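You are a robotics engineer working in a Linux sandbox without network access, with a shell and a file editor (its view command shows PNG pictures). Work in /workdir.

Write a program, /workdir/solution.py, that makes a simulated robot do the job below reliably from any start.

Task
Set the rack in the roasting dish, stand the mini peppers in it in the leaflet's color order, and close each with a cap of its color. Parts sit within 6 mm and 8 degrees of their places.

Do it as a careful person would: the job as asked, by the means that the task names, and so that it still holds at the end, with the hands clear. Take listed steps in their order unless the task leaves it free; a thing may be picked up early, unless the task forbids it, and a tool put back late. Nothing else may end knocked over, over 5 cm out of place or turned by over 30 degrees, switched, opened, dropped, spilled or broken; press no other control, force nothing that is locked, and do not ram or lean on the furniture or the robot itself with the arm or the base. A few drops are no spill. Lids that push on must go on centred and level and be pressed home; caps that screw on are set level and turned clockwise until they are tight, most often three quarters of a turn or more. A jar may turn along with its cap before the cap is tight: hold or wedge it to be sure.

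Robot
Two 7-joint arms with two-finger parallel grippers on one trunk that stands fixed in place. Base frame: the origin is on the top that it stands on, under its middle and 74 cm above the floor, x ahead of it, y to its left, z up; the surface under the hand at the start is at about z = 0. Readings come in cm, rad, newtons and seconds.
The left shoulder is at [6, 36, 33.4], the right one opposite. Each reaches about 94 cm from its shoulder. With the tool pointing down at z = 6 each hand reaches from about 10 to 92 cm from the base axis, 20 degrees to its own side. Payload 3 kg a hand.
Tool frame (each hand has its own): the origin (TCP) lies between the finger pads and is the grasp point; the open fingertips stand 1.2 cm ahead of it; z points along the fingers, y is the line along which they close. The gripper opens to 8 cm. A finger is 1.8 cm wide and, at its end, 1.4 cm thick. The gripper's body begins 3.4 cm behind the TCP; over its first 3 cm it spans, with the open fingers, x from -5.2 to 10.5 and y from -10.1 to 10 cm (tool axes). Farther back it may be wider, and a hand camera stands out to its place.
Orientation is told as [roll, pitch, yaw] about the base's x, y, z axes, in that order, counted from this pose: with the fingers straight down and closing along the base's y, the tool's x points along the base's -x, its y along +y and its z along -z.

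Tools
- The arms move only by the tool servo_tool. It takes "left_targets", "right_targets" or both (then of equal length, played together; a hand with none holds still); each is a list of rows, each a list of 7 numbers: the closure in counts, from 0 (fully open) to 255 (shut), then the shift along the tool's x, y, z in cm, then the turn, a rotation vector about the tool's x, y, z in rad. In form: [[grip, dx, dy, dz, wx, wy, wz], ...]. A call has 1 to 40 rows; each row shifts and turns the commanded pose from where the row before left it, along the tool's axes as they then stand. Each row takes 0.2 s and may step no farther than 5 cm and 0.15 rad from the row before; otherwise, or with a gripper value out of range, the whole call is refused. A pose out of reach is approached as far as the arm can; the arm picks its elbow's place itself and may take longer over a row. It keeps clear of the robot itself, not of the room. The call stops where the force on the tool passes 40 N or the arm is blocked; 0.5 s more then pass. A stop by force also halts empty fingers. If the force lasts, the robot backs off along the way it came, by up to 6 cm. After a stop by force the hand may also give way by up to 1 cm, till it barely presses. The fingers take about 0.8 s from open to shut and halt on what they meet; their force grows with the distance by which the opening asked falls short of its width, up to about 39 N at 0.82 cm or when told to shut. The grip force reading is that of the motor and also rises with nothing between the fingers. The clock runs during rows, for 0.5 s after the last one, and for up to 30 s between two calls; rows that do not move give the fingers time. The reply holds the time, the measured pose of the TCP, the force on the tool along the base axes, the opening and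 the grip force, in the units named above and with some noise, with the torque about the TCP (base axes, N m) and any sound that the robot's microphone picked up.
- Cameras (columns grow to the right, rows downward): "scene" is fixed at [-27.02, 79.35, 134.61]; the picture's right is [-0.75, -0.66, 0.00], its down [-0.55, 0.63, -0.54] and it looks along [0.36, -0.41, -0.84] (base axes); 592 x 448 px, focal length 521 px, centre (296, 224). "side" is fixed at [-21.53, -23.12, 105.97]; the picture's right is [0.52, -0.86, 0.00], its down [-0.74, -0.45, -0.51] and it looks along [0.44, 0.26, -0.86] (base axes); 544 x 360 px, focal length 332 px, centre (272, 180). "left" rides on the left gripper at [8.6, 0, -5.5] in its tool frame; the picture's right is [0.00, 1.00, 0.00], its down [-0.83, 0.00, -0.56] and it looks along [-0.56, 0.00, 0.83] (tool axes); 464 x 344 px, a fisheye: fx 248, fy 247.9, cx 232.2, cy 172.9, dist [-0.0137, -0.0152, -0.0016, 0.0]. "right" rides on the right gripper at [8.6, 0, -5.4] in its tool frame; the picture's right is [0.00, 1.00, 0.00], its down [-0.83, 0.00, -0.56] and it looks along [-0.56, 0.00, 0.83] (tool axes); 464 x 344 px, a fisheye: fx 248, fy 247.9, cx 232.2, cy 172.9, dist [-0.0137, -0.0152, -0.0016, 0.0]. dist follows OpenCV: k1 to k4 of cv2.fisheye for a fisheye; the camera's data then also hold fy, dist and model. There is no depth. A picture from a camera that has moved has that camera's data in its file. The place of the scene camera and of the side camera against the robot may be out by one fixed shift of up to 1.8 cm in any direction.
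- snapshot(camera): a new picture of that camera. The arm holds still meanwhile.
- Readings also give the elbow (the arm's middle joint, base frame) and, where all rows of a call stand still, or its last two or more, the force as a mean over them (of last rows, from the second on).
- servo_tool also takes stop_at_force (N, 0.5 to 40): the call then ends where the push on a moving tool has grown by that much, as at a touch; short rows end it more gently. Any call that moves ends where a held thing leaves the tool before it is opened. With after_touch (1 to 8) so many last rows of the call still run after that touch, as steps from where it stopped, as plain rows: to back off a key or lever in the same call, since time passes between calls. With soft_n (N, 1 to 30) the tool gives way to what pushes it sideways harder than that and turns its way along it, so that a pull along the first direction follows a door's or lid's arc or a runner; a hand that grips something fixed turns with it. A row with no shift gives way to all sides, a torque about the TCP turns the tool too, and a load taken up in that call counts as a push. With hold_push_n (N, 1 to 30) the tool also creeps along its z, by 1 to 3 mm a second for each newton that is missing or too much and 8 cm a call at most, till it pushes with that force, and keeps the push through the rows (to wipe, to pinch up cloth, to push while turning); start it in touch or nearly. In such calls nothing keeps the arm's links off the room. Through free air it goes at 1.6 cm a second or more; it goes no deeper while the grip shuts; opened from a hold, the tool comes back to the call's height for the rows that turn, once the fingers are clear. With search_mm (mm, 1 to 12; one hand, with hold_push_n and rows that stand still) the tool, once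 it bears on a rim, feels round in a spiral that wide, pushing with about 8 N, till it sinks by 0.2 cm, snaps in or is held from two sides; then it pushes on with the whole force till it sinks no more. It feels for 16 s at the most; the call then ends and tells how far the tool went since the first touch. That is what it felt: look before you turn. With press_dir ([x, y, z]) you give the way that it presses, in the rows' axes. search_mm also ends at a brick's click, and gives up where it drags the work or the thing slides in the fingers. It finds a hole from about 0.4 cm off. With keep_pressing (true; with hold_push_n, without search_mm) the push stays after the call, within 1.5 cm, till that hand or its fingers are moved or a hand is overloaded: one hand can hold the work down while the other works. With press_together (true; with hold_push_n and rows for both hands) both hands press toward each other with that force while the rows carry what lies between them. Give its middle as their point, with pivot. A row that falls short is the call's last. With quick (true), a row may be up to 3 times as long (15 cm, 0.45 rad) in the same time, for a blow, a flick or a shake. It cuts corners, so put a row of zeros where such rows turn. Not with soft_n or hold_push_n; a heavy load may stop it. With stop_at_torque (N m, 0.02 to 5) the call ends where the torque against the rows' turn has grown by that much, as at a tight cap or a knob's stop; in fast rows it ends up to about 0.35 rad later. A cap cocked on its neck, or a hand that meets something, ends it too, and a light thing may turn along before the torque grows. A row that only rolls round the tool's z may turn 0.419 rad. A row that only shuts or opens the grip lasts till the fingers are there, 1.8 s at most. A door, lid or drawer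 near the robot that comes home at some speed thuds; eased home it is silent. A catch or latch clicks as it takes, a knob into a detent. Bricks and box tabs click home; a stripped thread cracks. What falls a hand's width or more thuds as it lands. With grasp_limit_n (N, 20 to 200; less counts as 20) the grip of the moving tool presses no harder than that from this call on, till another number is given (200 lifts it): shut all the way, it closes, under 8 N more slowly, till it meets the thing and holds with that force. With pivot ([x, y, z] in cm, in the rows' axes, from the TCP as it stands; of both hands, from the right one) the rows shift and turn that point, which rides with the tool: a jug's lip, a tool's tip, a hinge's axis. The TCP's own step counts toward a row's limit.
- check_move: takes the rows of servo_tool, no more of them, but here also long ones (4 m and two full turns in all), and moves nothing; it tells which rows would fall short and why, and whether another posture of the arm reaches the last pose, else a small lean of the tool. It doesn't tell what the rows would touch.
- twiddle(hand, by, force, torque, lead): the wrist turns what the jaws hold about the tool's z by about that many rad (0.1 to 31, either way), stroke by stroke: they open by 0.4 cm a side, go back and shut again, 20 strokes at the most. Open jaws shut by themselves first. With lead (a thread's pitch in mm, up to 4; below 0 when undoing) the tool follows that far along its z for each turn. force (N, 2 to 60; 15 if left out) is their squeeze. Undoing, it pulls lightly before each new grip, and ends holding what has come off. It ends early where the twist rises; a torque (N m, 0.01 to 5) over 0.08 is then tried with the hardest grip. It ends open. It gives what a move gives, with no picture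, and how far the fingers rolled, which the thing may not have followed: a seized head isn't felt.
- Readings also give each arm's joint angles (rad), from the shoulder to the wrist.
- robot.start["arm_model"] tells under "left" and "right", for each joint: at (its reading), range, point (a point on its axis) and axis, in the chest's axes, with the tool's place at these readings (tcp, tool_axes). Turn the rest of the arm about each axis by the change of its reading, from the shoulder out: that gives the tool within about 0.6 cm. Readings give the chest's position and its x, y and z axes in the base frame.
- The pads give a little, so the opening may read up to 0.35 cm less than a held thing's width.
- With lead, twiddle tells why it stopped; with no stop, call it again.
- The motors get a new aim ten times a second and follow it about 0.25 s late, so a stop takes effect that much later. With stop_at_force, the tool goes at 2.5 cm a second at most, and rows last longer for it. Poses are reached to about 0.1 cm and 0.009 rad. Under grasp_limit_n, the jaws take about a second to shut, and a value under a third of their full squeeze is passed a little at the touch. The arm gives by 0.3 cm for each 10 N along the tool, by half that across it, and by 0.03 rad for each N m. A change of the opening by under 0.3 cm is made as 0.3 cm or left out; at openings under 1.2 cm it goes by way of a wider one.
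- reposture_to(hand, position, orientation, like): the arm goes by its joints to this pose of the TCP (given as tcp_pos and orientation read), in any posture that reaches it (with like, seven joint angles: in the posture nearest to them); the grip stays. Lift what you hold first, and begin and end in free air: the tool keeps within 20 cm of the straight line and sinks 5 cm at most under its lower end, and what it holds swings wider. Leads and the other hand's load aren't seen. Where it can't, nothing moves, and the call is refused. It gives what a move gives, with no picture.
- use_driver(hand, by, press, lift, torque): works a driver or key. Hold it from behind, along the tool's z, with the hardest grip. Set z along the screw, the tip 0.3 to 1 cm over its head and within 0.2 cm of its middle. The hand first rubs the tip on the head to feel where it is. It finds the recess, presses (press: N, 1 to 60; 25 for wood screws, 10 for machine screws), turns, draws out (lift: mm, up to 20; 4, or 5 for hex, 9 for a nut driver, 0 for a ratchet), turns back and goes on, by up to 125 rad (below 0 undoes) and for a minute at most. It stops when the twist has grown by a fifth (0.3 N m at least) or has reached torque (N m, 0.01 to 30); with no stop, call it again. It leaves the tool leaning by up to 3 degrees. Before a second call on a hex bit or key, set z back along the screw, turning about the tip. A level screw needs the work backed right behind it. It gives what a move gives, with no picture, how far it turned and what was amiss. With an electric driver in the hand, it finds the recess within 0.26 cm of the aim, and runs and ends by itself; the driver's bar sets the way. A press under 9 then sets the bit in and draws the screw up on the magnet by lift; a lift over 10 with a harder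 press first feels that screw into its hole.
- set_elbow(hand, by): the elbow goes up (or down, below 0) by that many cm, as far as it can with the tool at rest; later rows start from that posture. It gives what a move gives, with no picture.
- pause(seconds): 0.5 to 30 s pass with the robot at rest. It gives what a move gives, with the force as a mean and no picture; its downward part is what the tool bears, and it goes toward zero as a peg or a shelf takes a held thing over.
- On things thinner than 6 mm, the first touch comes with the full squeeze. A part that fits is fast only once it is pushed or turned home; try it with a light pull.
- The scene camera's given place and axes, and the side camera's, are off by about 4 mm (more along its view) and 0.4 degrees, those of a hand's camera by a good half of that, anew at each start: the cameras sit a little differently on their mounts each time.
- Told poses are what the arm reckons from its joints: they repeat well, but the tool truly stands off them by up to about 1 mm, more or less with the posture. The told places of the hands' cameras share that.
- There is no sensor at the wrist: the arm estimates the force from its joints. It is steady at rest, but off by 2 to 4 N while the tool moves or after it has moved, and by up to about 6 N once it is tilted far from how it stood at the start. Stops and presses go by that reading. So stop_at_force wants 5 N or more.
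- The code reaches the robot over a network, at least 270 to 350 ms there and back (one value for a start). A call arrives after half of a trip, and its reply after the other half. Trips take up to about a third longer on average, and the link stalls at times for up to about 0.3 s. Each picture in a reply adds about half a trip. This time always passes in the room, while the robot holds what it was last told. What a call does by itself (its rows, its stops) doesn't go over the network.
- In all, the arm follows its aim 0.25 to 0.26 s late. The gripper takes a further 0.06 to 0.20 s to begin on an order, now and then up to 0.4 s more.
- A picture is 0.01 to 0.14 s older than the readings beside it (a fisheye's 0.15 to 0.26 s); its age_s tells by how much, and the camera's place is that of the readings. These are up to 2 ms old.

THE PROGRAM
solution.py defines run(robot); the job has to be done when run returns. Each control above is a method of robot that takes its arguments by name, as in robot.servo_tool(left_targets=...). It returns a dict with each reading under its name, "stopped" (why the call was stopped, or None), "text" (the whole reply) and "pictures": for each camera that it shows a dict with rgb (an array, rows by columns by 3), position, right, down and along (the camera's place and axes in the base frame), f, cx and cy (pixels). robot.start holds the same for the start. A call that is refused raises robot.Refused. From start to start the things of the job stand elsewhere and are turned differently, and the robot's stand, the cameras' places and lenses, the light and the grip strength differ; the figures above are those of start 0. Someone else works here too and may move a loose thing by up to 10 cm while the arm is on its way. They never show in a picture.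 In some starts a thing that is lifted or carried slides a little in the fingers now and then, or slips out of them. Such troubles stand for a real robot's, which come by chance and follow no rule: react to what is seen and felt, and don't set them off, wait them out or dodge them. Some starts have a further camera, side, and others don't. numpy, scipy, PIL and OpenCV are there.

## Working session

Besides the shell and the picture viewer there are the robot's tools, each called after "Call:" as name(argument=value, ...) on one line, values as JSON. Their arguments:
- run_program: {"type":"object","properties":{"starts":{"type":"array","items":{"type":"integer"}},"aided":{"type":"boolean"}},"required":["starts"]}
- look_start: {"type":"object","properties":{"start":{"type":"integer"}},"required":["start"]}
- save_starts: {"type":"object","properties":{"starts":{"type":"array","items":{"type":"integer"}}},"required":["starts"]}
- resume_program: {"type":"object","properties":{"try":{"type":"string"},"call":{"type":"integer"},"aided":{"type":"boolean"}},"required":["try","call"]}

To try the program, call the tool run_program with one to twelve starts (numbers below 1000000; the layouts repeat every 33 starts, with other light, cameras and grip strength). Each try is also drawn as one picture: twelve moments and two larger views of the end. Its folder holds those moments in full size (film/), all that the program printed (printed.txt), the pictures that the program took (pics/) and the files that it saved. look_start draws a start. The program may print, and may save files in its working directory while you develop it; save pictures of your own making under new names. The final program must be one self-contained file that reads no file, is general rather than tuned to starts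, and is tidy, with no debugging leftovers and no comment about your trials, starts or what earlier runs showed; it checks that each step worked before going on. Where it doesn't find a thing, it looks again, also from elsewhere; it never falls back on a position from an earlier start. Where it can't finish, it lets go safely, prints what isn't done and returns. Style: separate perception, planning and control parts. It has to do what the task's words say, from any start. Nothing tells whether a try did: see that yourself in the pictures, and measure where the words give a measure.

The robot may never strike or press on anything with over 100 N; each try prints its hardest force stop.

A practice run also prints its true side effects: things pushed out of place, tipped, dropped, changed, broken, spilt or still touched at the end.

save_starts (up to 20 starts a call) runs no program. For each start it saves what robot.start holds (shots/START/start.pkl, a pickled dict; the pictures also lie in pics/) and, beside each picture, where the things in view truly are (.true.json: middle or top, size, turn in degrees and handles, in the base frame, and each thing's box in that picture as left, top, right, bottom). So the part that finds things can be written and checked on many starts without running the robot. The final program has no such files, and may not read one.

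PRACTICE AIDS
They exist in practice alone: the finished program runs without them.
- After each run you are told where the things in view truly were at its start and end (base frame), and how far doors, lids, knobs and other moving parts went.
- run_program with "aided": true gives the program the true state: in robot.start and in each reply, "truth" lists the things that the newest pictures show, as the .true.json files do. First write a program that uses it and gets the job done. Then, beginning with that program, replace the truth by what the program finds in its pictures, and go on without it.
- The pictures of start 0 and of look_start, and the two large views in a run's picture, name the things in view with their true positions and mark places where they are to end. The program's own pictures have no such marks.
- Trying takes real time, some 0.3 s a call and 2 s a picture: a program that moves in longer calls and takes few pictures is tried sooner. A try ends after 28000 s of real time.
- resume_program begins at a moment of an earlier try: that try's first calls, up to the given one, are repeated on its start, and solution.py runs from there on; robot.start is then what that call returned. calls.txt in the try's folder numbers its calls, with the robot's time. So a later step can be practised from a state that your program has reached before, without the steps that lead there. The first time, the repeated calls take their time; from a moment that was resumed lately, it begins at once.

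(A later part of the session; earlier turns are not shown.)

```bash
cd /workdir; mkdir -p dev view; cat > dev/summ.py <<'E'
import pickle,json,glob,collections
for i in range(33):
    s=pickle.load(open(f'shots/{i}/start.pkl','rb'))
    th={}
    for f in glob.glob(f'shots/{i}/pics/*.true.json'):
        for t in json.load(open(f))['things']:
            th[(t['name'],tuple(t['centre']))]=t
    print('==',i,list(s['pictures']),s['left_tcp_pos'],s['right_tcp_pos'],s['chest position'], s['left_orientation'])
    for t in th.values():
        if 'mini' not in t['name'] and 'cap' not in t['name']:
            print('   ',t['name'],t['centre'],t['size'],t['yaw'],t['tilt'])
    for k in ('mini','cap'):
        L=[t for t in th.values() if k in t['name']]
        print('   ',k,len(L),set(tuple(t['size']) for t in L),' '.join(f"{t['name'][0]}({t['centre'][0]:.0f},{t['centre'][1]:.0f},{t['foot_top_z'][0]}{',T%d'%t['tilt'] if t['tilt'] else ''})" for t in L))
E
python3 dev/summ.py
```

```text
== 0 ['scene', 'right', 'left', 'side'] [52.71, 63.35, 28.28] [57.3, -36.07, 24.09] [0.02, 0.02, 33.41] [0.0, 0.0, 0.0]
    cream roasting dish [31.3, 18.9, 1.7] [40.4, 19.0, 3.4] -91.0 0
    steel pepper rack [27.3, 58.1, 2.5] [33.3, 17.8, 5.0] -85.0 0
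    mini 7 {(5.2, 5.1, 5.6)} r(25,-19,1.0) y(35,-10,1.0) g(37,-34,1.0) o(22,-12,1.0) o(33,-19,1.0) g(15,-26,0.0) y(21,-39,1.0)
    cap 7 {(4.9, 4.9, 3.9)} r(54,53,1.0) y(44,47,1.0) g(44,73,1.0) o(56,61,1.0) o(58,46,-0.2,T8) g(44,55,1.0) y(56,70,1.0)
== 1 ['scene', 'right', 'left', 'side'] [51.44, 65.42, 28.08] [46.37, -29.67, 31.93] [-0.01, 0.01, 33.39] [0.0, 0.0, 0.0]
    cream roasting dish [32.4, 17.1, 1.7] [40.4, 19.0, 3.4] -93.0 0
    steel pepper rack [27.6, 57.0, 2.5] [33.3, 17.8, 5.0] -86.0 0
    mini 7 {(5.2, 5.1, 5.6)} r(16,-25,0.0) y(34,-8,1.0) g(36,-36,1.0) o(25,-9,1.0) o(34,-18,1.0) g(16,-16,0.0) y(25,-41,0.0)
    cap 7 {(4.9, 4.9, 3.9)} r(52,55,1.0) y(44,43,1.0) g(44,70,1.0) o(54,61,1.0) o(55,47,1.0) g(43,52,1.0) y(54,76,-0.9,T26)
== 2 ['scene', 'right', 'left', 'side'] [52.58, 81.82, 28.82] [63.52, -20.85, 27.65] [-0.02, 0.02, 33.42] [0.0, 0.0, 0.002]
    cream roasting dish [31.3, 24.8, 1.7] [40.4, 19.0, 3.4] -89.0 0
    steel pepper rack [28.4, 65.9, 2.5] [33.3, 17.8, 5.0] -90.0 0
    mini 7 {(5.2, 5.1, 5.6)} r(16,-18,0.0) y(34,-2,1.0) g(32,-32,1.0) o(24,-16,1.0) o(34,-14,1.0) g(23,-5,1.0) y(23,-41,-0.5,T85)
    cap 7 {(4.9, 4.9, 3.9)} r(54,59,1.0) y(46,51,1.0) g(49,76,1.0) o(57,70,1.0) o(54,52,1.0) g(46,59,1.0) y(59,78,-0.9,T25)
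== 3 ['scene', 'right', 'left', 'side'] [42.52, 56.71, 34.62] [51.75, -34.91, 24.94] [-0.02, -0.0, 33.43] [0.002, 0.002, -0.002]
    cream roasting dish [30.3, 18.4, 1.7] [40.4, 19.0, 3.4] -83.0 0
    steel pepper rack [28.5, 63.0, 2.5] [33.3, 17.8, 5.0] -92.0 0
    mini 7 {(5.2, 5.1, 5.6)} r(25,-22,1.0) y(29,-10,1.0) g(44,-39,-1.1,T85) o(17,-25,0.0) o(34,-20,1.0) g(16,-11,0.0) y(21,-37,1.0)
    cap 7 {(4.9, 4.9, 3.9)} r(54,55,1.0) y(47,47,1.0) g(45,73,1.0) o(54,63,1.0) o(54,47,1.0) g(46,54,1.0) y(53,77,-0.7,T23)
== 4 ['scene', 'right', 'left', 'side'] [56.7, 77.24, 25.05] [57.6, -25.11, 26.94] [-0.01, 0.02, 33.4] [0.0, 0.0, 0.0]
    cream roasting dish [32.9, 24.8, 1.7] [40.4, 19.0, 3.4] -88.0 0
    steel pepper rack [28.0, 65.3, 2.5] [33.3, 17.8, 5.0] -90.0 0
    mini 7 {(5.2, 5.1, 5.6)} r(21,-4,1.0) y(33,2,-1.4,T43) g(29,-41,-1.1,T85) o(22,-23,1.0) o(33,-14,1.0) g(15,-16,0.0) y(20,-40,-1.5,T85)
    cap 7 {(4.9, 4.9, 3.9)} r(54,60,1.0) y(44,52,1.0) g(43,75,1.0) o(53,69,1.0) o(53,50,1.0) g(44,60,1.0) y(58,79,-0.8,T29)
== 5 ['scene', 'right', 'left', 'side'] [50.08, 21.21, 34.69] [57.29, -36.02, 24.05] [-0.0, -0.01, 33.4] [0.0, 0.0, 0.0]
    cream roasting dish [26.9, 23.0, 1.7] [40.4, 19.0, 3.4] -92.0 0
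    steel pepper rack [22.0, 65.8, 2.5] [33.3, 17.8, 5.0] -80.0 0
    mini 7 {(5.2, 5.1, 5.6)} r(12,-18,0.0) y(28,-5,1.0) g(31,-30,1.0) o(20,-12,1.0) o(28,-13,1.0) g(11,-4,0.0) y(18,-32,1.0)
    cap 7 {(4.9, 4.9, 3.9)} r(48,60,1.0) y(39,48,1.0) g(39,79,1.0) o(48,67,1.0) o(50,52,1.0) g(40,60,1.0) y(50,79,1.0)
== 6 ['scene', 'right', 'left', 'side'] [51.33, 12.06, 33.97] [53.42, -31.95, 31.69] [0.02, -0.01, 33.42] [0.0, 0.0, 0.0]
    cream roasting dish [31.6, 18.9, 1.7] [40.4, 19.0, 3.4] -90.0 0
    steel pepper rack [27.2, 58.8, 2.5] [33.3, 17.8, 5.0] -90.0 0
    mini 7 {(5.2, 5.1, 5.6)} r(16,-16,0.0) y(44,-17,-1.1,T85) g(28,-46,-1.1,T85) o(25,-21,1.0) o(45,-37,-1.5,T85) g(16,-24,0.0) y(21,-38,1.0)
    cap 7 {(4.9, 4.9, 3.9)} r(53,56,1.0) y(45,48,1.0) g(43,77,-0.9,T30) o(52,64,1.0) o(53,48,1.0) g(45,56,1.0) y(55,76,1.0)
== 7 ['scene', 'right', 'left', 'side'] [54.42, 24.39, 33.6] [63.0, -28.15, 30.91] [-0.01, -0.02, 33.4] [0.0, 0.0, 0.002]
    cream roasting dish [31.6, 22.9, 1.7] [40.4, 19.0, 3.4] -92.0 0
    steel pepper rack [27.4, 66.5, 2.5] [33.3, 17.8, 5.0] -85.0 0
    mini 7 {(5.2, 5.1, 5.6)} r(24,-13,1.0) y(38,-5,1.0) g(46,-31,-0.5,T85) o(15,-22,-1.1,T85) o(35,-15,1.0) g(19,-5,0.0) y(31,-32,1.0)
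    cap 7 {(4.9, 4.9, 3.9)} r(52,60,1.0) y(48,52,1.0) g(44,75,1.0) o(56,66,1.0) o(58,51,-0.3,T8) g(44,60,1.0) y(58,81,-0.2,T7)
== 8 ['scene', 'right', 'left', 'side'] [56.76, 17.26, 32.98] [52.31, -38.92, 25.3] [-0.01, 0.01, 33.4] [0.0, 0.0, 0.0]
    cream roasting dish [32.4, 17.9, 1.7] [40.4, 19.0, 3.4] -87.0 0
    steel pepper rack [27.3, 62.3, 2.5] [33.3, 17.8, 5.0] -88.0 0
    mini 7 {(5.2, 5.1, 5.6)} r(15,-16,0.0) y(33,-8,1.0) g(37,-36,1.0) o(25,-24,1.0) o(34,-18,1.0) g(22,-8,1.0) y(23,-38,1.0)
    cap 7 {(4.9, 4.9, 3.9)} r(52,55,1.0) y(44,47,1.0) g(42,72,1.0) o(54,62,1.0) o(55,44,1.0) g(44,55,1.0) y(51,73,1.0)
== 9 ['scene', 'right', 'left', 'side'] [50.3, 67.09, 23.93] [52.26, -26.34, 30.92] [0.0, 0.0, 33.4] [0.0, 0.0, 0.0]
    cream roasting dish [32.5, 18.3, 1.7] [40.4, 19.0, 3.4] -87.0 0
    steel pepper rack [27.9, 57.6, 2.5] [33.3, 17.8, 5.0] -93.0 0
    mini 7 {(5.2, 5.1, 5.6)} r(25,-18,1.0) y(36,-7,1.0) g(26,-26,1.0) o(16,-18,0.0) o(40,-19,0.0) g(20,-8,1.0) y(32,-37,1.0)
    cap 7 {(4.9, 4.9, 3.9)} r(58,54,-0.2,T8) y(43,46,1.0) g(46,73,1.0) o(52,62,1.0) o(55,45,1.0) g(46,54,1.0) y(55,76,-0.7,T29)
== 10 ['scene', 'right', 'left', 'side'] [51.5, 65.2, 31.26] [57.31, -36.02, 24.04] [-0.0, 0.0, 33.41] [-0.005, 0.0, -0.002]
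    cream roasting dish [30.3, 19.2, 1.7] [40.4, 19.0, 3.4] -86.0 0
    steel pepper rack [27.7, 63.3, 2.5] [33.3, 17.8, 5.0] -93.0 0
    mini 7 {(5.2, 5.1, 5.6)} r(15,-27,0.0) y(38,-9,1.0) g(38,-41,0.0) o(25,-23,1.0) o(34,-19,1.0) g(15,-12,0.0) y(23,-36,1.0)
    cap 7 {(4.9, 4.9, 3.9)} r(52,55,1.0) y(44,47,1.0) g(48,76,-0.9,T29) o(56,62,1.0) o(55,44,1.0) g(44,55,1.0) y(58,70,-0.8,T28)
== 11 ['scene', 'right', 'left', 'side'] [53.05, 15.37, 28.29] [53.3, -27.41, 27.36] [0.01, 0.0, 33.4] [0.0, 0.0, 0.0]
    cream roasting dish [31.9, 19.1, 1.7] [40.4, 19.0, 3.4] -95.0 0
    steel pepper rack [27.5, 60.1, 2.5] [33.3, 17.8, 5.0] -88.0 0
    mini 7 {(5.2, 5.1, 5.6)} r(24,-16,1.0) y(35,-7,1.0) g(45,-38,-1.1,T85) o(25,-26,1.0) o(33,-18,1.0) g(20,-8,1.0) y(20,-42,0.0)
    cap 7 {(4.9, 4.9, 3.9)} r(53,55,1.0) y(44,47,1.0) g(47,71,1.0) o(55,65,1.0) o(52,45,1.0) g(44,55,1.0) y(58,76,-0.2,T7)
== 12 ['scene', 'right', 'left', 'side'] [54.87, 59.27, 24.65] [44.58, -34.47, 27.33] [0.01, -0.0, 33.38] [0.0, 0.0, 0.0]
    cream roasting dish [31.4, 15.9, 1.7] [40.4, 19.0, 3.4] -89.0 0
    steel pepper rack [27.5, 56.1, 2.5] [33.3, 17.8, 5.0] -84.0 0
    mini 7 {(5.2, 5.1, 5.6)} r(17,-8,0.0) y(28,-9,1.0) g(35,-46,-1.5,T85) o(25,-26,1.0) o(37,-18,1.0) g(16,-22,0.0) y(21,-37,1.0)
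    cap 7 {(4.9, 4.9, 3.9)} r(53,54,1.0) y(45,46,1.0) g(45,69,1.0) o(55,63,1.0) o(53,46,1.0) g(45,54,1.0) y(56,75,-0.3,T8)
== 13 ['scene', 'right', 'left', 'side'] [55.42, 78.65, 23.89] [48.66, -19.17, 31.12] [0.01, -0.01, 33.39] [0.0, 0.0, 0.002]
    cream roasting dish [27.3, 24.8, 1.7] [40.4, 19.0, 3.4] -89.0 0
    steel pepper rack [22.7, 64.0, 2.5] [33.3, 17.8, 5.0] -87.0 0
    mini 7 {(5.2, 5.1, 5.6)} r(16,-2,1.0) y(24,-4,1.0) g(40,-35,-1.5,T85) o(20,-22,1.0) o(41,-11,-1.5,T85) g(11,-16,0.0) y(20,-30,1.0)
    cap 7 {(4.9, 4.9, 3.9)} r(47,60,1.0) y(38,51,1.0) g(38,81,-0.3,T8) o(47,69,1.0) o(53,51,-0.9,T28) g(39,60,1.0) y(53,79,-0.8,T29)
== 14 ['scene', 'right', 'left', 'side'] [53.03, 62.72, 28.09] [55.4, -32.85, 33.1] [-0.0, 0.01, 33.39] [-0.002, 0.0, 0.003]
    cream roasting dish [32.8, 18.1, 1.7] [40.4, 19.0, 3.4] -90.0 0
    steel pepper rack [27.4, 61.2, 2.5] [33.3, 17.8, 5.0] -92.0 0
    mini 7 {(5.2, 5.1, 5.6)} r(22,-18,1.0) y(30,-10,1.0) g(44,-35,-0.5,T85) o(18,-25,0.0) o(33,-18,1.0) g(15,-14,0.0) y(28,-36,1.0)
    cap 7 {(4.9, 4.9, 3.9)} r(52,55,1.0) y(44,47,1.0) g(44,70,1.0) o(52,62,1.0) o(58,46,-0.9,T29) g(44,55,1.0) y(55,76,-0.2,T8)
== 15 ['scene', 'right', 'left', 'side'] [47.42, 10.15, 24.41] [57.93, -36.49, 30.84] [-0.0, -0.01, 33.41] [0.0, 0.0, 0.0]
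    cream roasting dish [32.5, 18.9, 1.7] [40.4, 19.0, 3.4] -87.0 0
    steel pepper rack [27.2, 62.4, 2.5] [33.3, 17.8, 5.0] -89.0 0
    mini 7 {(5.2, 5.1, 5.6)} r(25,-18,1.0) y(36,-10,1.0) g(43,-34,-0.5,T85) o(23,-10,1.0) o(37,-18,1.0) g(16,-11,0.0) y(23,-35,1.0)
    cap 7 {(4.9, 4.9, 3.9)} r(56,51,1.0) y(46,46,1.0) g(45,74,1.0) o(58,61,1.0) o(55,44,1.0) g(46,54,1.0) y(57,72,1.0)
== 16 ['scene', 'right', 'left', 'side'] [51.98, 27.34, 33.44] [51.49, -24.31, 26.56] [-0.01, 0.0, 33.39] [0.002, 0.0, -0.002]
    cream roasting dish [26.9, 24.4, 1.7] [40.4, 19.0, 3.4] -87.0 0
    steel pepper rack [23.1, 63.6, 2.5] [33.3, 17.8, 5.0] -92.0 0
    mini 7 {(5.2, 5.1, 5.6)} r(10,-4,0.0) y(29,-1,1.0) g(29,-32,1.0) o(10,-18,0.0) o(33,-10,1.0) g(20,-5,1.0) y(20,-29,1.0)
    cap 7 {(4.9, 4.9, 3.9)} r(50,60,1.0) y(41,53,1.0) g(40,76,1.0) o(51,69,1.0) o(49,53,1.0) g(41,61,1.0) y(50,79,1.0)
== 17 ['scene', 'right', 'left', 'side'] [52.96, 62.84, 24.32] [58.5, -36.18, 32.02] [-0.0, 0.01, 33.41] [0.0, 0.0, 0.0]
    cream roasting dish [26.3, 19.6, 1.7] [40.4, 19.0, 3.4] -94.0 0
    steel pepper rack [23.0, 60.3, 2.5] [33.3, 17.8, 5.0] -93.0 0
    mini 7 {(5.2, 5.1, 5.6)} r(67,-26,-0.5,T85) y(32,-13,1.0) g(31,-39,1.0) o(29,-17,0.5,T85) o(33,-21,1.0) g(19,-10,1.0) y(20,-36,1.0)
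    cap 7 {(4.9, 4.9, 3.9)} r(47,55,1.0) y(39,47,1.0) g(38,76,-0.3,T7) o(47,62,1.0) o(53,47,-0.2,T8) g(39,55,1.0) y(48,76,-1.0,T30)
== 18 ['scene', 'right', 'left', 'side'] [52.82, 63.13, 28.37] [46.69, -37.05, 32.07] [-0.0, 0.01, 33.41] [0.0, 0.0, 0.0]
    cream roasting dish [31.4, 18.1, 1.7] [40.4, 19.0, 3.4] -93.0 0
    steel pepper rack [27.7, 60.1, 2.5] [33.3, 17.8, 5.0] -92.0 0
    mini 7 {(5.2, 5.1, 5.6)} r(25,-18,1.0) y(45,-12,-0.5,T85) g(45,-34,-1.1,T85) o(23,-26,1.0) o(33,-18,1.0) g(15,-12,0.0) y(24,-37,1.0)
    cap 7 {(4.9, 4.9, 3.9)} r(55,57,1.0) y(47,49,1.0) g(46,72,1.0) o(54,65,1.0) o(57,47,1.0) g(47,57,1.0) y(55,76,1.0)
== 19 ['scene', 'right', 'left', 'side'] [46.68, 46.41, 29.87] [43.22, -45.99, 27.66] [-0.02, 0.01, 33.4] [0.001, 0.0, 0.0]
    cream roasting dish [30.6, 7.1, 1.7] [40.4, 19.0, 3.4] -95.0 0
    steel pepper rack [28.0, 50.4, 2.5] [33.3, 17.8, 5.0] -91.0 0
    mini 7 {(5.2, 5.1, 5.6)} r(18,-42,0.0) y(37,-19,1.0) g(26,-39,1.0) o(15,-24,0.0) o(31,-52,0.0) g(24,-26,1.0) y(14,-52,-1.5,T85)
    cap 7 {(4.9, 4.9, 3.9)} r(52,46,1.0) y(44,38,1.0) g(43,68,-0.7,T28) o(58,55,-0.6,T24) o(55,37,1.0) g(44,46,1.0) y(58,64,-0.2,T7)
== 20 ['scene', 'right', 'left', 'side'] [53.96, 28.92, 30.01] [54.05, -22.33, 26.04] [0.01, 0.01, 33.4] [0.0, 0.0, 0.002]
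    cream roasting dish [27.1, 23.4, 1.7] [40.4, 19.0, 3.4] -89.0 0
    steel pepper rack [23.0, 64.9, 2.5] [33.3, 17.8, 5.0] -92.0 0
    mini 7 {(5.2, 5.1, 5.6)} r(20,-13,1.0) y(30,-10,1.0) g(40,-28,-1.1,T85) o(13,-13,0.0) o(33,-19,1.0) g(17,-4,1.0) y(21,-41,-1.5,T85)
    cap 7 {(4.9, 4.9, 3.9)} r(47,60,1.0) y(39,52,1.0) g(39,78,1.0) o(53,67,-0.6,T25) o(47,52,1.0) g(39,60,1.0) y(53,77,-0.8,T29)
== 21 ['scene', 'right', 'left', 'side'] [52.71, 63.28, 24.77] [55.04, -43.28, 31.26] [0.01, 0.01, 33.4] [0.0, 0.0, 0.0]
    cream roasting dish [30.6, 17.0, 1.7] [40.4, 19.0, 3.4] -94.0 0
    steel pepper rack [28.9, 57.1, 2.5] [33.3, 17.8, 5.0] -90.0 0
    mini 7 {(5.2, 5.1, 5.6)} r(16,-23,0.0) y(37,-11,1.0) g(34,-38,1.0) o(15,-15,0.0) o(33,-18,1.0) g(25,-19,1.0) y(20,-36,1.0)
    cap 7 {(4.9, 4.9, 3.9)} r(52,55,1.0) y(44,47,1.0) g(45,74,1.0) o(58,61,-0.2,T8) o(52,47,1.0) g(44,55,1.0) y(58,74,-0.8,T25)
== 22 ['scene', 'right', 'left', 'side'] [43.63, 54.6, 33.07] [57.33, -35.98, 24.11] [0.01, 0.02, 33.41] [0.0, 0.0, 0.0]
    cream roasting dish [33.2, 18.8, 1.7] [40.4, 19.0, 3.4] -91.0 0
    steel pepper rack [27.0, 59.4, 2.5] [33.3, 17.8, 5.0] -90.0 0
    mini 7 {(5.2, 5.1, 5.6)} r(25,-27,1.0) y(36,-13,1.0) g(34,-40,1.0) o(16,-28,0.0) o(34,-21,1.0) g(15,-17,0.0) y(21,-38,1.0)
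    cap 7 {(4.9, 4.9, 3.9)} r(49,74,1.0) y(49,46,1.0) g(42,73,1.0) o(58,58,-1.0,T29) o(58,45,-0.7,T29) g(44,54,1.0) y(58,73,-0.8,T27)
== 23 ['scene', 'right', 'left', 'side'] [51.92, 64.62, 29.86] [47.1, -26.33, 28.49] [0.0, 0.01, 33.4] [0.0, 0.0, 0.0]
    cream roasting dish [30.5, 18.0, 1.7] [40.4, 19.0, 3.4] -89.0 0
    steel pepper rack [27.2, 59.1, 2.5] [33.3, 17.8, 5.0] -86.0 0
    mini 7 {(5.2, 5.1, 5.6)} r(15,-17,0.0) y(33,-10,1.0) g(31,-46,-1.1,T85) o(25,-26,1.0) o(33,-18,1.0) g(25,-7,1.0) y(22,-36,1.0)
    cap 7 {(4.9, 4.9, 3.9)} r(52,55,1.0) y(44,47,1.0) g(43,72,1.0) o(52,62,1.0) o(55,44,1.0) g(44,55,1.0) y(55,76,-0.3,T8)
== 24 ['scene', 'right', 'left', 'side'] [53.23, 62.46, 26.57] [57.31, -36.0, 26.53] [-0.0, 0.01, 33.4] [0.0, 0.0, 0.0]
    cream roasting dish [30.4, 17.1, 1.7] [40.4, 19.0, 3.4] -88.0 0
    steel pepper rack [28.2, 62.2, 2.5] [33.3, 17.8, 5.0] -99.0 0
    mini 7 {(5.2, 5.1, 5.6)} r(15,-27,0.0) y(33,-10,1.0) g(37,-46,-1.1,T85) o(24,-25,1.0) o(32,-20,1.0) g(16,-13,0.0) y(28,-38,1.0)
    cap 7 {(4.9, 4.9, 3.9)} r(55,55,1.0) y(46,48,1.0) g(48,74,1.0) o(56,63,1.0) o(57,48,1.0) g(47,56,1.0) y(57,70,1.0)
== 25 ['scene', 'right', 'left', 'side'] [48.4, 2.23, 32.93] [57.34, -36.05, 24.09] [0.01, 0.01, 33.4] [0.002, 0.0, -0.001]
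    cream roasting dish [30.3, 11.5, 1.7] [40.4, 19.0, 3.4] -90.0 0
    steel pepper rack [27.5, 54.6, 2.5] [33.3, 17.8, 5.0] -87.0 0
    mini 7 {(5.2, 5.1, 5.6)} r(16,-28,0.0) y(36,-14,1.0) g(34,-41,1.0) o(25,-32,1.0) o(33,-24,1.0) g(18,-14,0.0) y(27,-49,-0.5,T85)
    cap 7 {(4.9, 4.9, 3.9)} r(55,49,1.0) y(44,42,1.0) g(44,65,1.0) o(52,57,1.0) o(55,39,1.0) g(44,50,1.0) y(55,69,1.0)
== 26 ['scene', 'right', 'left', 'side'] [43.15, 75.32, 32.85] [50.12, -19.57, 24.63] [-0.01, 0.0, 33.4] [0.0, 0.0, 0.0]
    cream roasting dish [27.1, 23.4, 1.7] [40.4, 19.0, 3.4] -90.0 0
    steel pepper rack [22.8, 65.4, 2.5] [33.3, 17.8, 5.0] -91.0 0
    mini 7 {(5.2, 5.1, 5.6)} r(11,-17,0.0) y(29,-2,1.0) g(33,-31,1.0) o(18,-11,1.0) o(28,-14,1.0) g(15,-3,1.0) y(19,-40,-0.5,T85)
    cap 7 {(4.9, 4.9, 3.9)} r(48,60,1.0) y(40,52,1.0) g(40,75,1.0) o(48,67,1.0) o(48,52,1.0) g(40,60,1.0) y(51,78,1.0)
== 27 ['scene', 'right', 'left', 'side'] [53.3, 62.28, 27.25] [50.46, -44.36, 28.01] [-0.02, -0.0, 33.41] [0.0, 0.0, 0.0]
    cream roasting dish [31.3, 19.0, 1.7] [40.4, 19.0, 3.4] -86.0 0
    steel pepper rack [27.3, 60.4, 2.5] [33.3, 17.8, 5.0] -97.0 0
    mini 7 {(5.2, 5.1, 5.6)} r(25,-11,1.0) y(38,-6,1.0) g(37,-45,-1.5,T85) o(25,-26,1.0) o(36,-15,1.0) g(16,-22,0.0) y(22,-38,1.0)
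    cap 7 {(4.9, 4.9, 3.9)} r(58,54,-0.6,T29) y(44,47,1.0) g(43,72,1.0) o(52,62,1.0) o(52,44,1.0) g(44,55,1.0) y(53,76,-0.7,T24)
== 28 ['scene', 'right', 'left', 'side'] [55.94, 78.09, 28.52] [57.32, -36.07, 24.06] [0.02, 0.0, 33.42] [0.0, 0.0, -0.002]
    cream roasting dish [25.5, 23.0, 1.7] [40.4, 19.0, 3.4] -90.0 0
    steel pepper rack [22.4, 64.0, 2.5] [33.3, 17.8, 5.0] -95.0 0
    mini 7 {(5.2, 5.1, 5.6)} r(20,-14,1.0) y(39,-3,-1.5,T85) g(30,-32,1.0) o(11,-10,0.0) o(28,-14,1.0) g(20,-6,1.0) y(19,-26,1.0)
    cap 7 {(4.9, 4.9, 3.9)} r(48,58,1.0) y(41,51,1.0) g(38,81,-0.9,T29) o(47,67,1.0) o(53,51,-0.7,T29) g(39,60,1.0) y(48,78,1.0)
== 29 ['scene', 'right', 'left', 'side'] [42.65, 56.5, 33.4] [51.85, -42.47, 26.96] [0.0, 0.01, 33.42] [0.0, 0.0, 0.0]
    cream roasting dish [31.2, 18.6, 1.7] [40.4, 19.0, 3.4] -90.0 0
    steel pepper rack [27.0, 60.7, 2.5] [33.3, 17.8, 5.0] -92.0 0
    mini 7 {(5.2, 5.1, 5.6)} r(24,-20,1.0) y(44,-10,-1.5,T85) g(32,-47,-1.5,T85) o(24,-28,1.0) o(44,-20,-1.1,T85) y(21,-40,1.0) r(36,-32,1.0)
    cap 7 {(4.9, 4.9, 3.9)} r(53,58,1.0) y(44,47,1.0) g(44,70,1.0) o(56,67,1.0) o(56,44,1.0) g(44,55,1.0) y(55,76,-0.8,T23)
== 30 ['scene', 'right', 'left', 'side'] [54.82, 14.69, 24.15] [55.29, -37.73, 32.26] [0.0, -0.0, 33.4] [0.0, 0.0, 0.0]
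    cream roasting dish [32.0, 19.1, 1.7] [40.4, 19.0, 3.4] -92.0 0
    steel pepper rack [28.8, 58.4, 2.5] [33.3, 17.8, 5.0] -91.0 0
    mini 7 {(5.2, 5.1, 5.6)} r(16,-21,0.0) y(44,-8,-1.1,T85) g(45,-18,-1.1,T85) o(25,-26,1.0) o(29,-16,1.0) g(21,-7,1.0) y(21,-38,1.0)
    cap 7 {(4.9, 4.9, 3.9)} r(52,55,1.0) y(44,47,1.0) g(44,70,1.0) o(52,62,1.0) o(58,48,-0.6,T29) g(44,55,1.0) y(54,74,1.0)
== 31 ['scene', 'right', 'left', 'side'] [52.85, 62.98, 26.74] [52.36, -31.25, 27.76] [0.01, -0.0, 33.4] [0.0, 0.0, 0.0]
    cream roasting dish [31.8, 16.6, 1.7] [40.4, 19.0, 3.4] -85.0 0
    steel pepper rack [27.6, 63.3, 2.5] [33.3, 17.8, 5.0] -86.0 0
    mini 7 {(5.2, 5.1, 5.6)} r(14,-17,-1.1,T85) y(28,-10,1.0) g(36,-37,1.0) o(25,-26,1.0) o(40,-15,0.0) g(15,-9,0.0) y(27,-46,-1.1,T85)
    cap 7 {(4.9, 4.9, 3.9)} r(54,55,1.0) y(44,47,1.0) g(49,76,-0.2,T8) o(58,64,-0.3,T8) o(52,47,1.0) g(44,55,1.0) y(57,76,-0.7,T26)
== 32 ['scene', 'right', 'left', 'side'] [51.85, 64.75, 26.61] [47.6, -32.23, 32.1] [0.0, -0.02, 33.4] [0.0, 0.0, -0.001]
    cream roasting dish [30.6, 18.5, 1.7] [40.4, 19.0, 3.4] -83.0 0
    steel pepper rack [29.5, 62.3, 2.5] [33.3, 17.8, 5.0] -91.0 0
    mini 7 {(5.2, 5.1, 5.6)} r(14,-23,0.0) y(32,-8,1.0) g(33,-42,0.0) o(22,-24,1.0) o(30,-19,1.0) g(21,-8,1.0) y(23,-38,1.0)
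    cap 7 {(4.9, 4.9, 3.9)} r(53,54,1.0) y(45,47,1.0) g(45,74,1.0) o(53,62,1.0) o(59,46,-0.6,T25) g(45,54,1.0) y(53,70,1.0)
```

```bash
cd /workdir; cat > dev/mont.py <<'E'
import cv2,sys,numpy as np
def mont(files,cols,out,scale=1.0,labels=None):
    ims=[]
    for k,f in enumerate(files):
        im=cv2.imread(f) if isinstance(f,str) else f
        if im is None: continue
        im=cv2.resize(im,None,fx=scale,fy=scale,interpolation=cv2.INTER_CUBIC if scale>1 else cv2.INTER_AREA)
        if labels: cv2.putText(im,str(labels[k]),(4,18),0,0.6,(0,255,255),2)
        ims.append(im)
    h=max(i.shape[0] for i in ims); w=max(i.shape[1] for i in ims)
    rows=(len(ims)+cols-1)//cols
    M=np.zeros((rows*h,cols*w,3),np.uint8)
    for k,i in enumerate(ims):
        M[k//cols*h:k//cols*h+i.shape[0],k%cols*w:k%cols*w+i.shape[1]]=i
    cv2.imwrite(out,M)
if __name__=='__main__':
    mont(sys.argv[4:],int(sys.argv[2]),sys.argv[1],float(sys.argv[3]),[f.split('/')[-1][:12] for f in sys.argv[4:]])
E
python3 -c "
import sys;sys.path.insert(0,'dev')
from mont import mont
mont([f'shots/{i}/pics/000_scene.png' for i in range(0,9)],3,'view/a.png',1,list(range(9)))
mont([f'shots/{i}/pics/000_side.png' for i in range(0,9)],3,'view/b.png',1,list(range(9)))
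"
```

```text
(no output)
```

View /workdir/view/a.png

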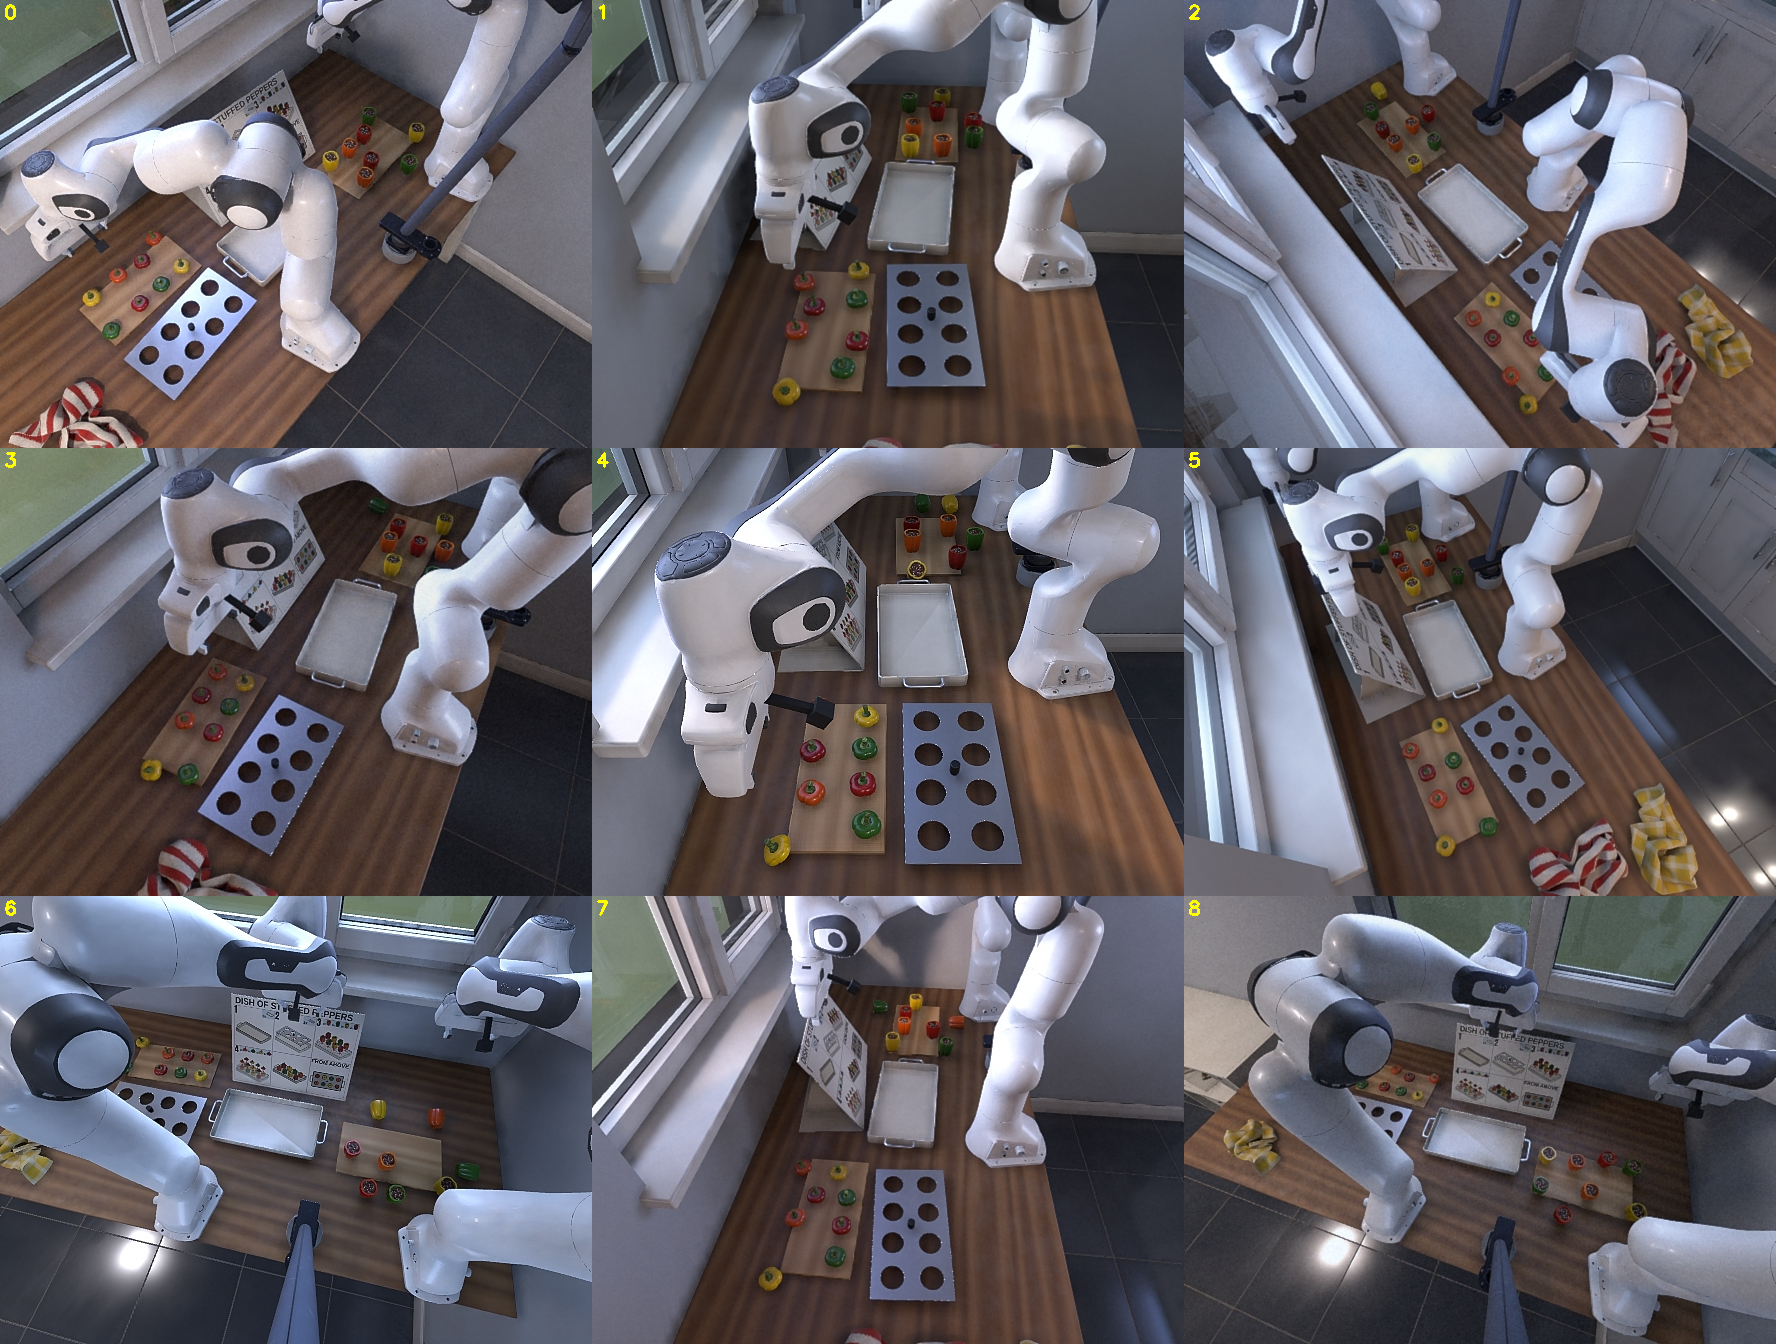

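View /workdir/view/b.png

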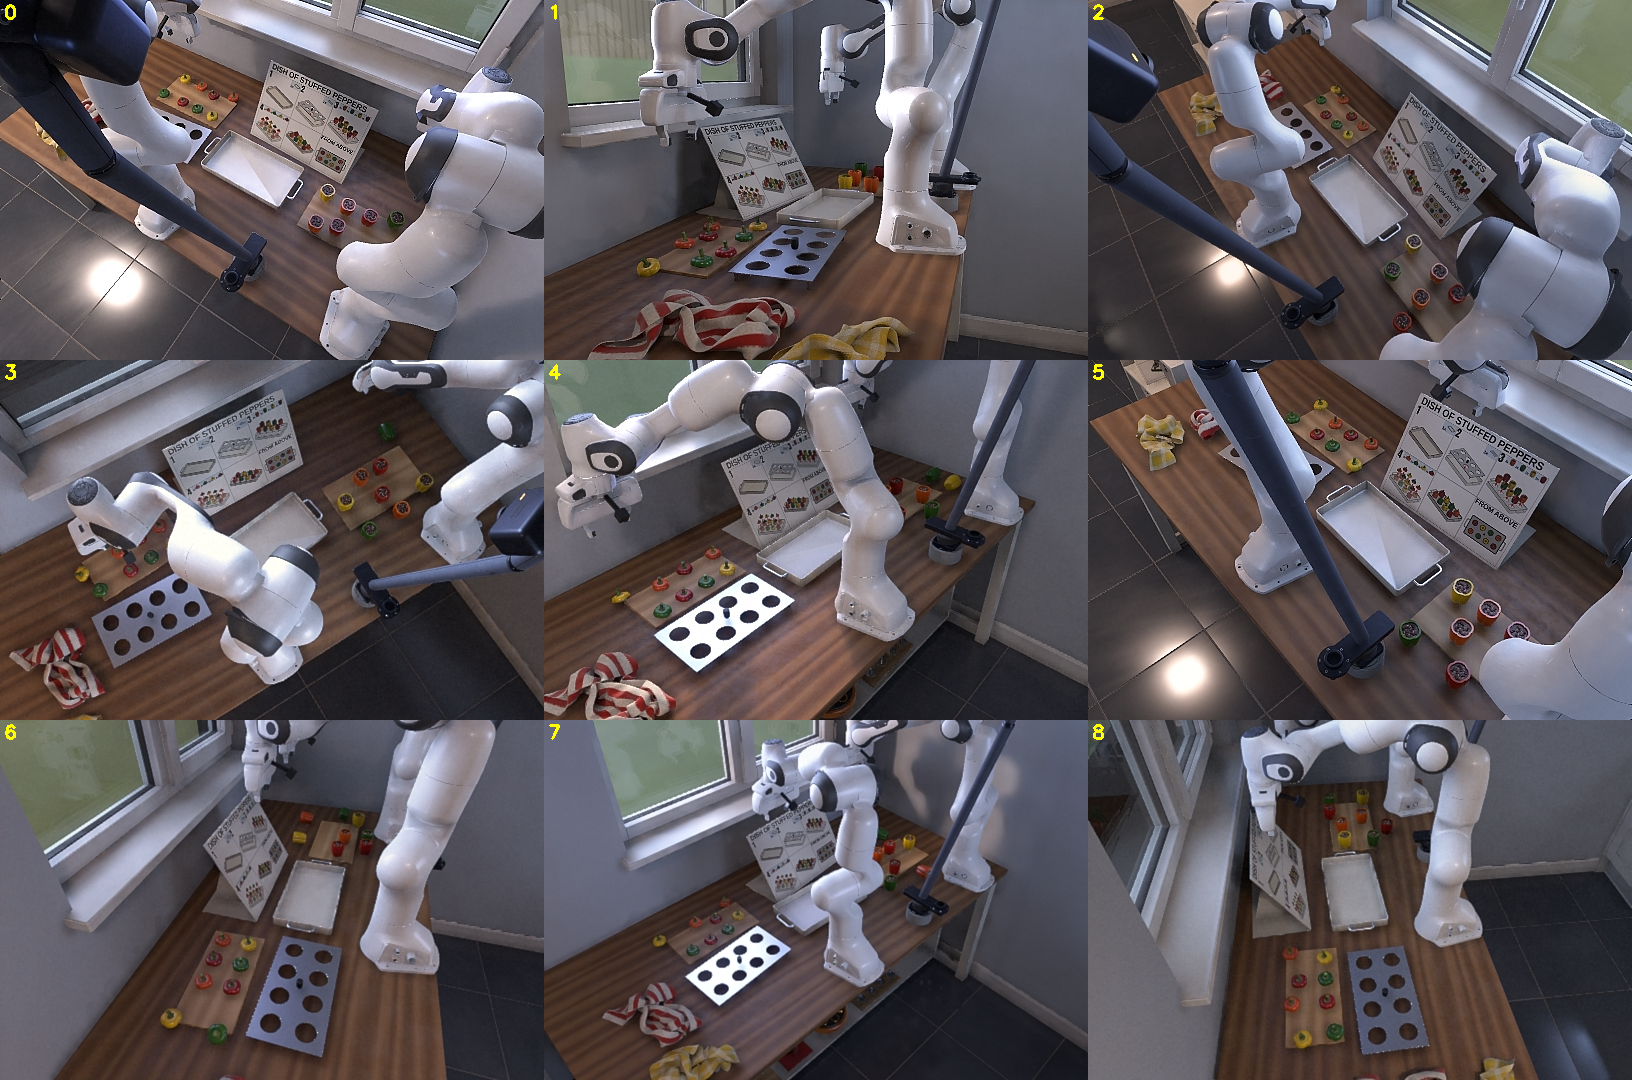

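Call:
look_start(start=6)

```text
t: 0.0
left_tcp_pos: [51.33, 12.06, 33.97]
left_orientation: [0.0, 0.0, 0.0]
left_ft_force: [0.0, 0.0, 0.0]
left_torque: [0.0, 0.0, 0.0]
left_finger_gap: 7.99
left_grasp_force: 0.0
left_joint angles: [0.351, -0.108, 0.131, 2.175, 0.016, 1.075, 0.473]
left_elbow: [10.01, 33.4, 65.7]
right_tcp_pos: [53.42, -31.95, 31.69]
right_orientation: [0.0, 0.0, -0.005]
right_ft_force: [0.0, 0.0, 0.0]
right_torque: [0.0, 0.0, 0.0]
right_finger_gap: 7.99
right_grasp_force: 0.1
right_joint angles: [0.021, -0.197, 0.063, 2.332, 0.016, 1.005, 0.079]
right_elbow: [7.9, -35.39, 66.0]
chest position: [0.02, -0.01, 33.42]
chest axes: [[1.0, 0.0, 0.0], [0.0, 1.0, 0.0], [0.0, 0.0, 1.0]]
head pan, tilt: [0.204, 1.101]
pictures: runs/003_start6/pics/000_scene.png, runs/003_start6/pics/000_right.png, runs/003_start6/pics/000_left.png, runs/003_start6/pics/000_side.png
```

```bash
cd /workdir; python3 -c "
import sys;sys.path.insert(0,'dev')
from mont import mont
mont([f'shots/{i}/pics/000_left.png' for i in [5,6,7,8,11,15,16,20,25,30,3,19]],4,'view/a.png',1,[5,6,7,8,11,15,16,20,25,30,3,19])
"
```

```text
(no output)
```

View /workdir/view/a.png

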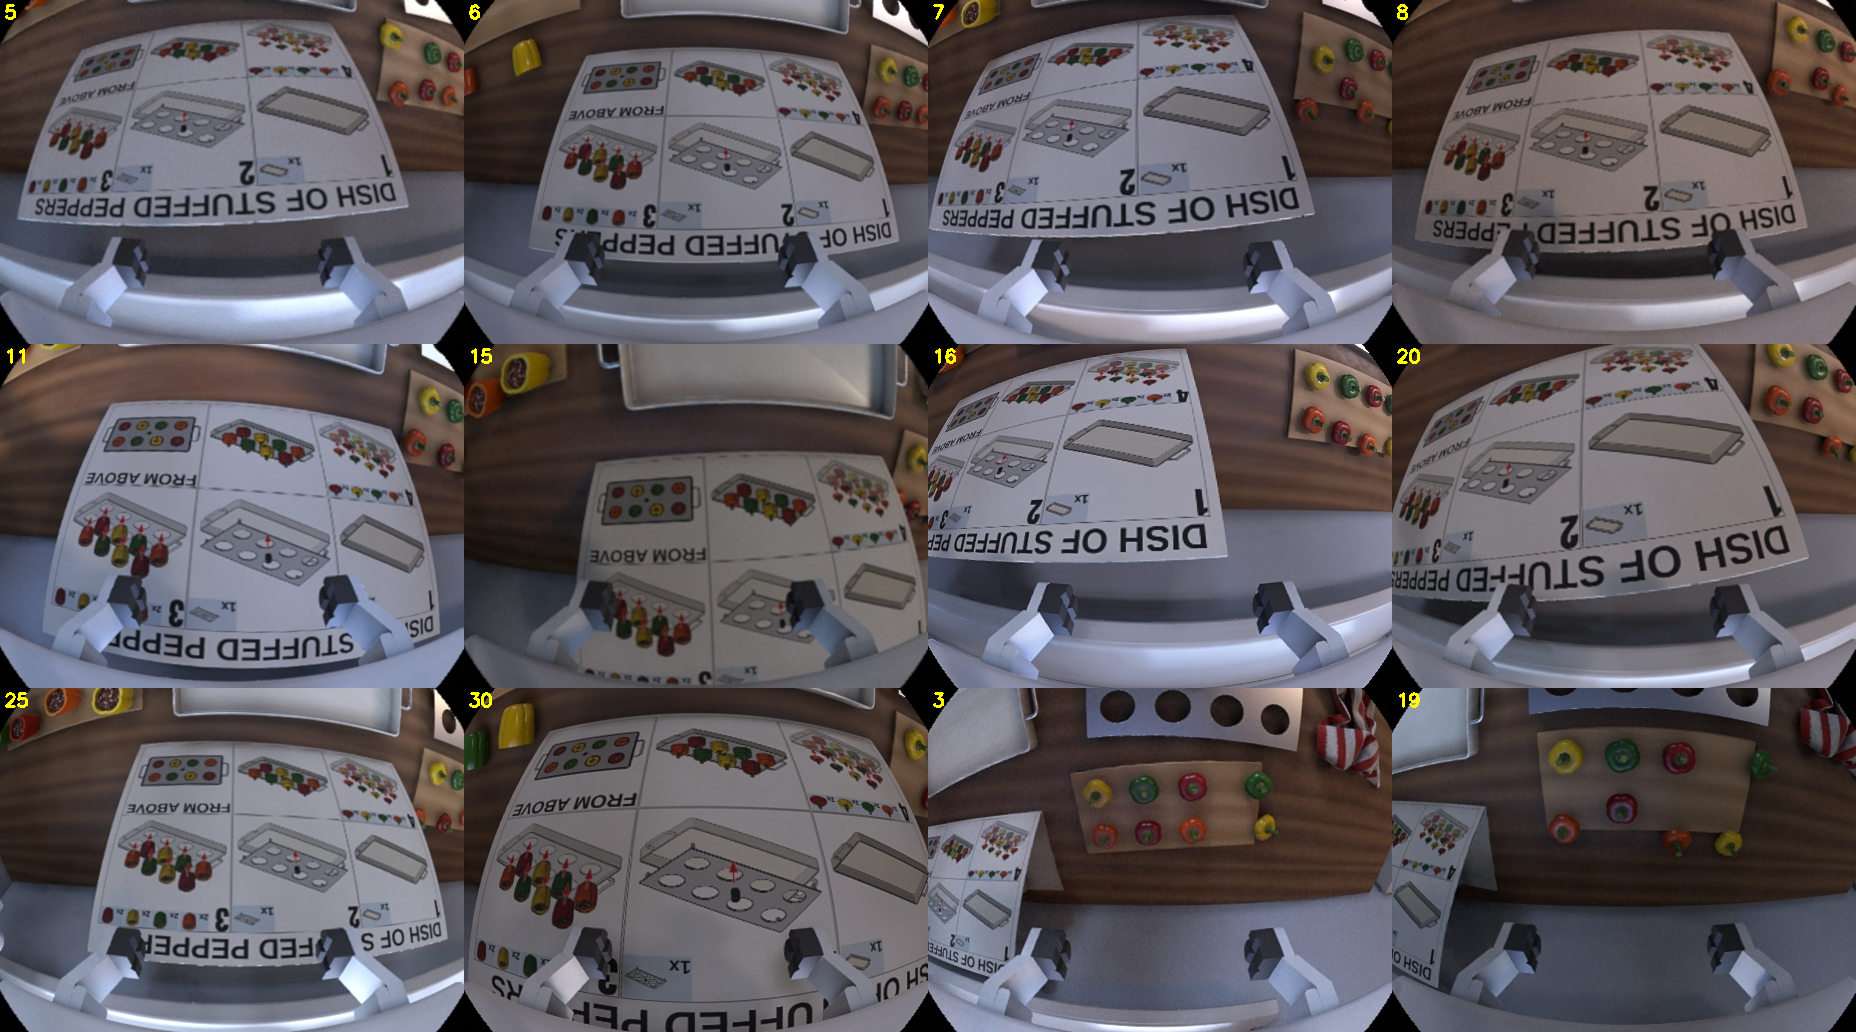

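```bash
cd /workdir; ls -R runs | head -30; python3 dev/mont.py view/a.png 2 1.7 runs/003_start6/pics/000_scene.png runs/003_start6/pics/000_side.png
```

```text
runs:
003_start6

runs/003_start6:
pics

runs/003_start6/pics:
000_left.json
000_left.png
000_right.json
000_right.png
000_scene.json
000_scene.png
000_side.json
000_side.png
```

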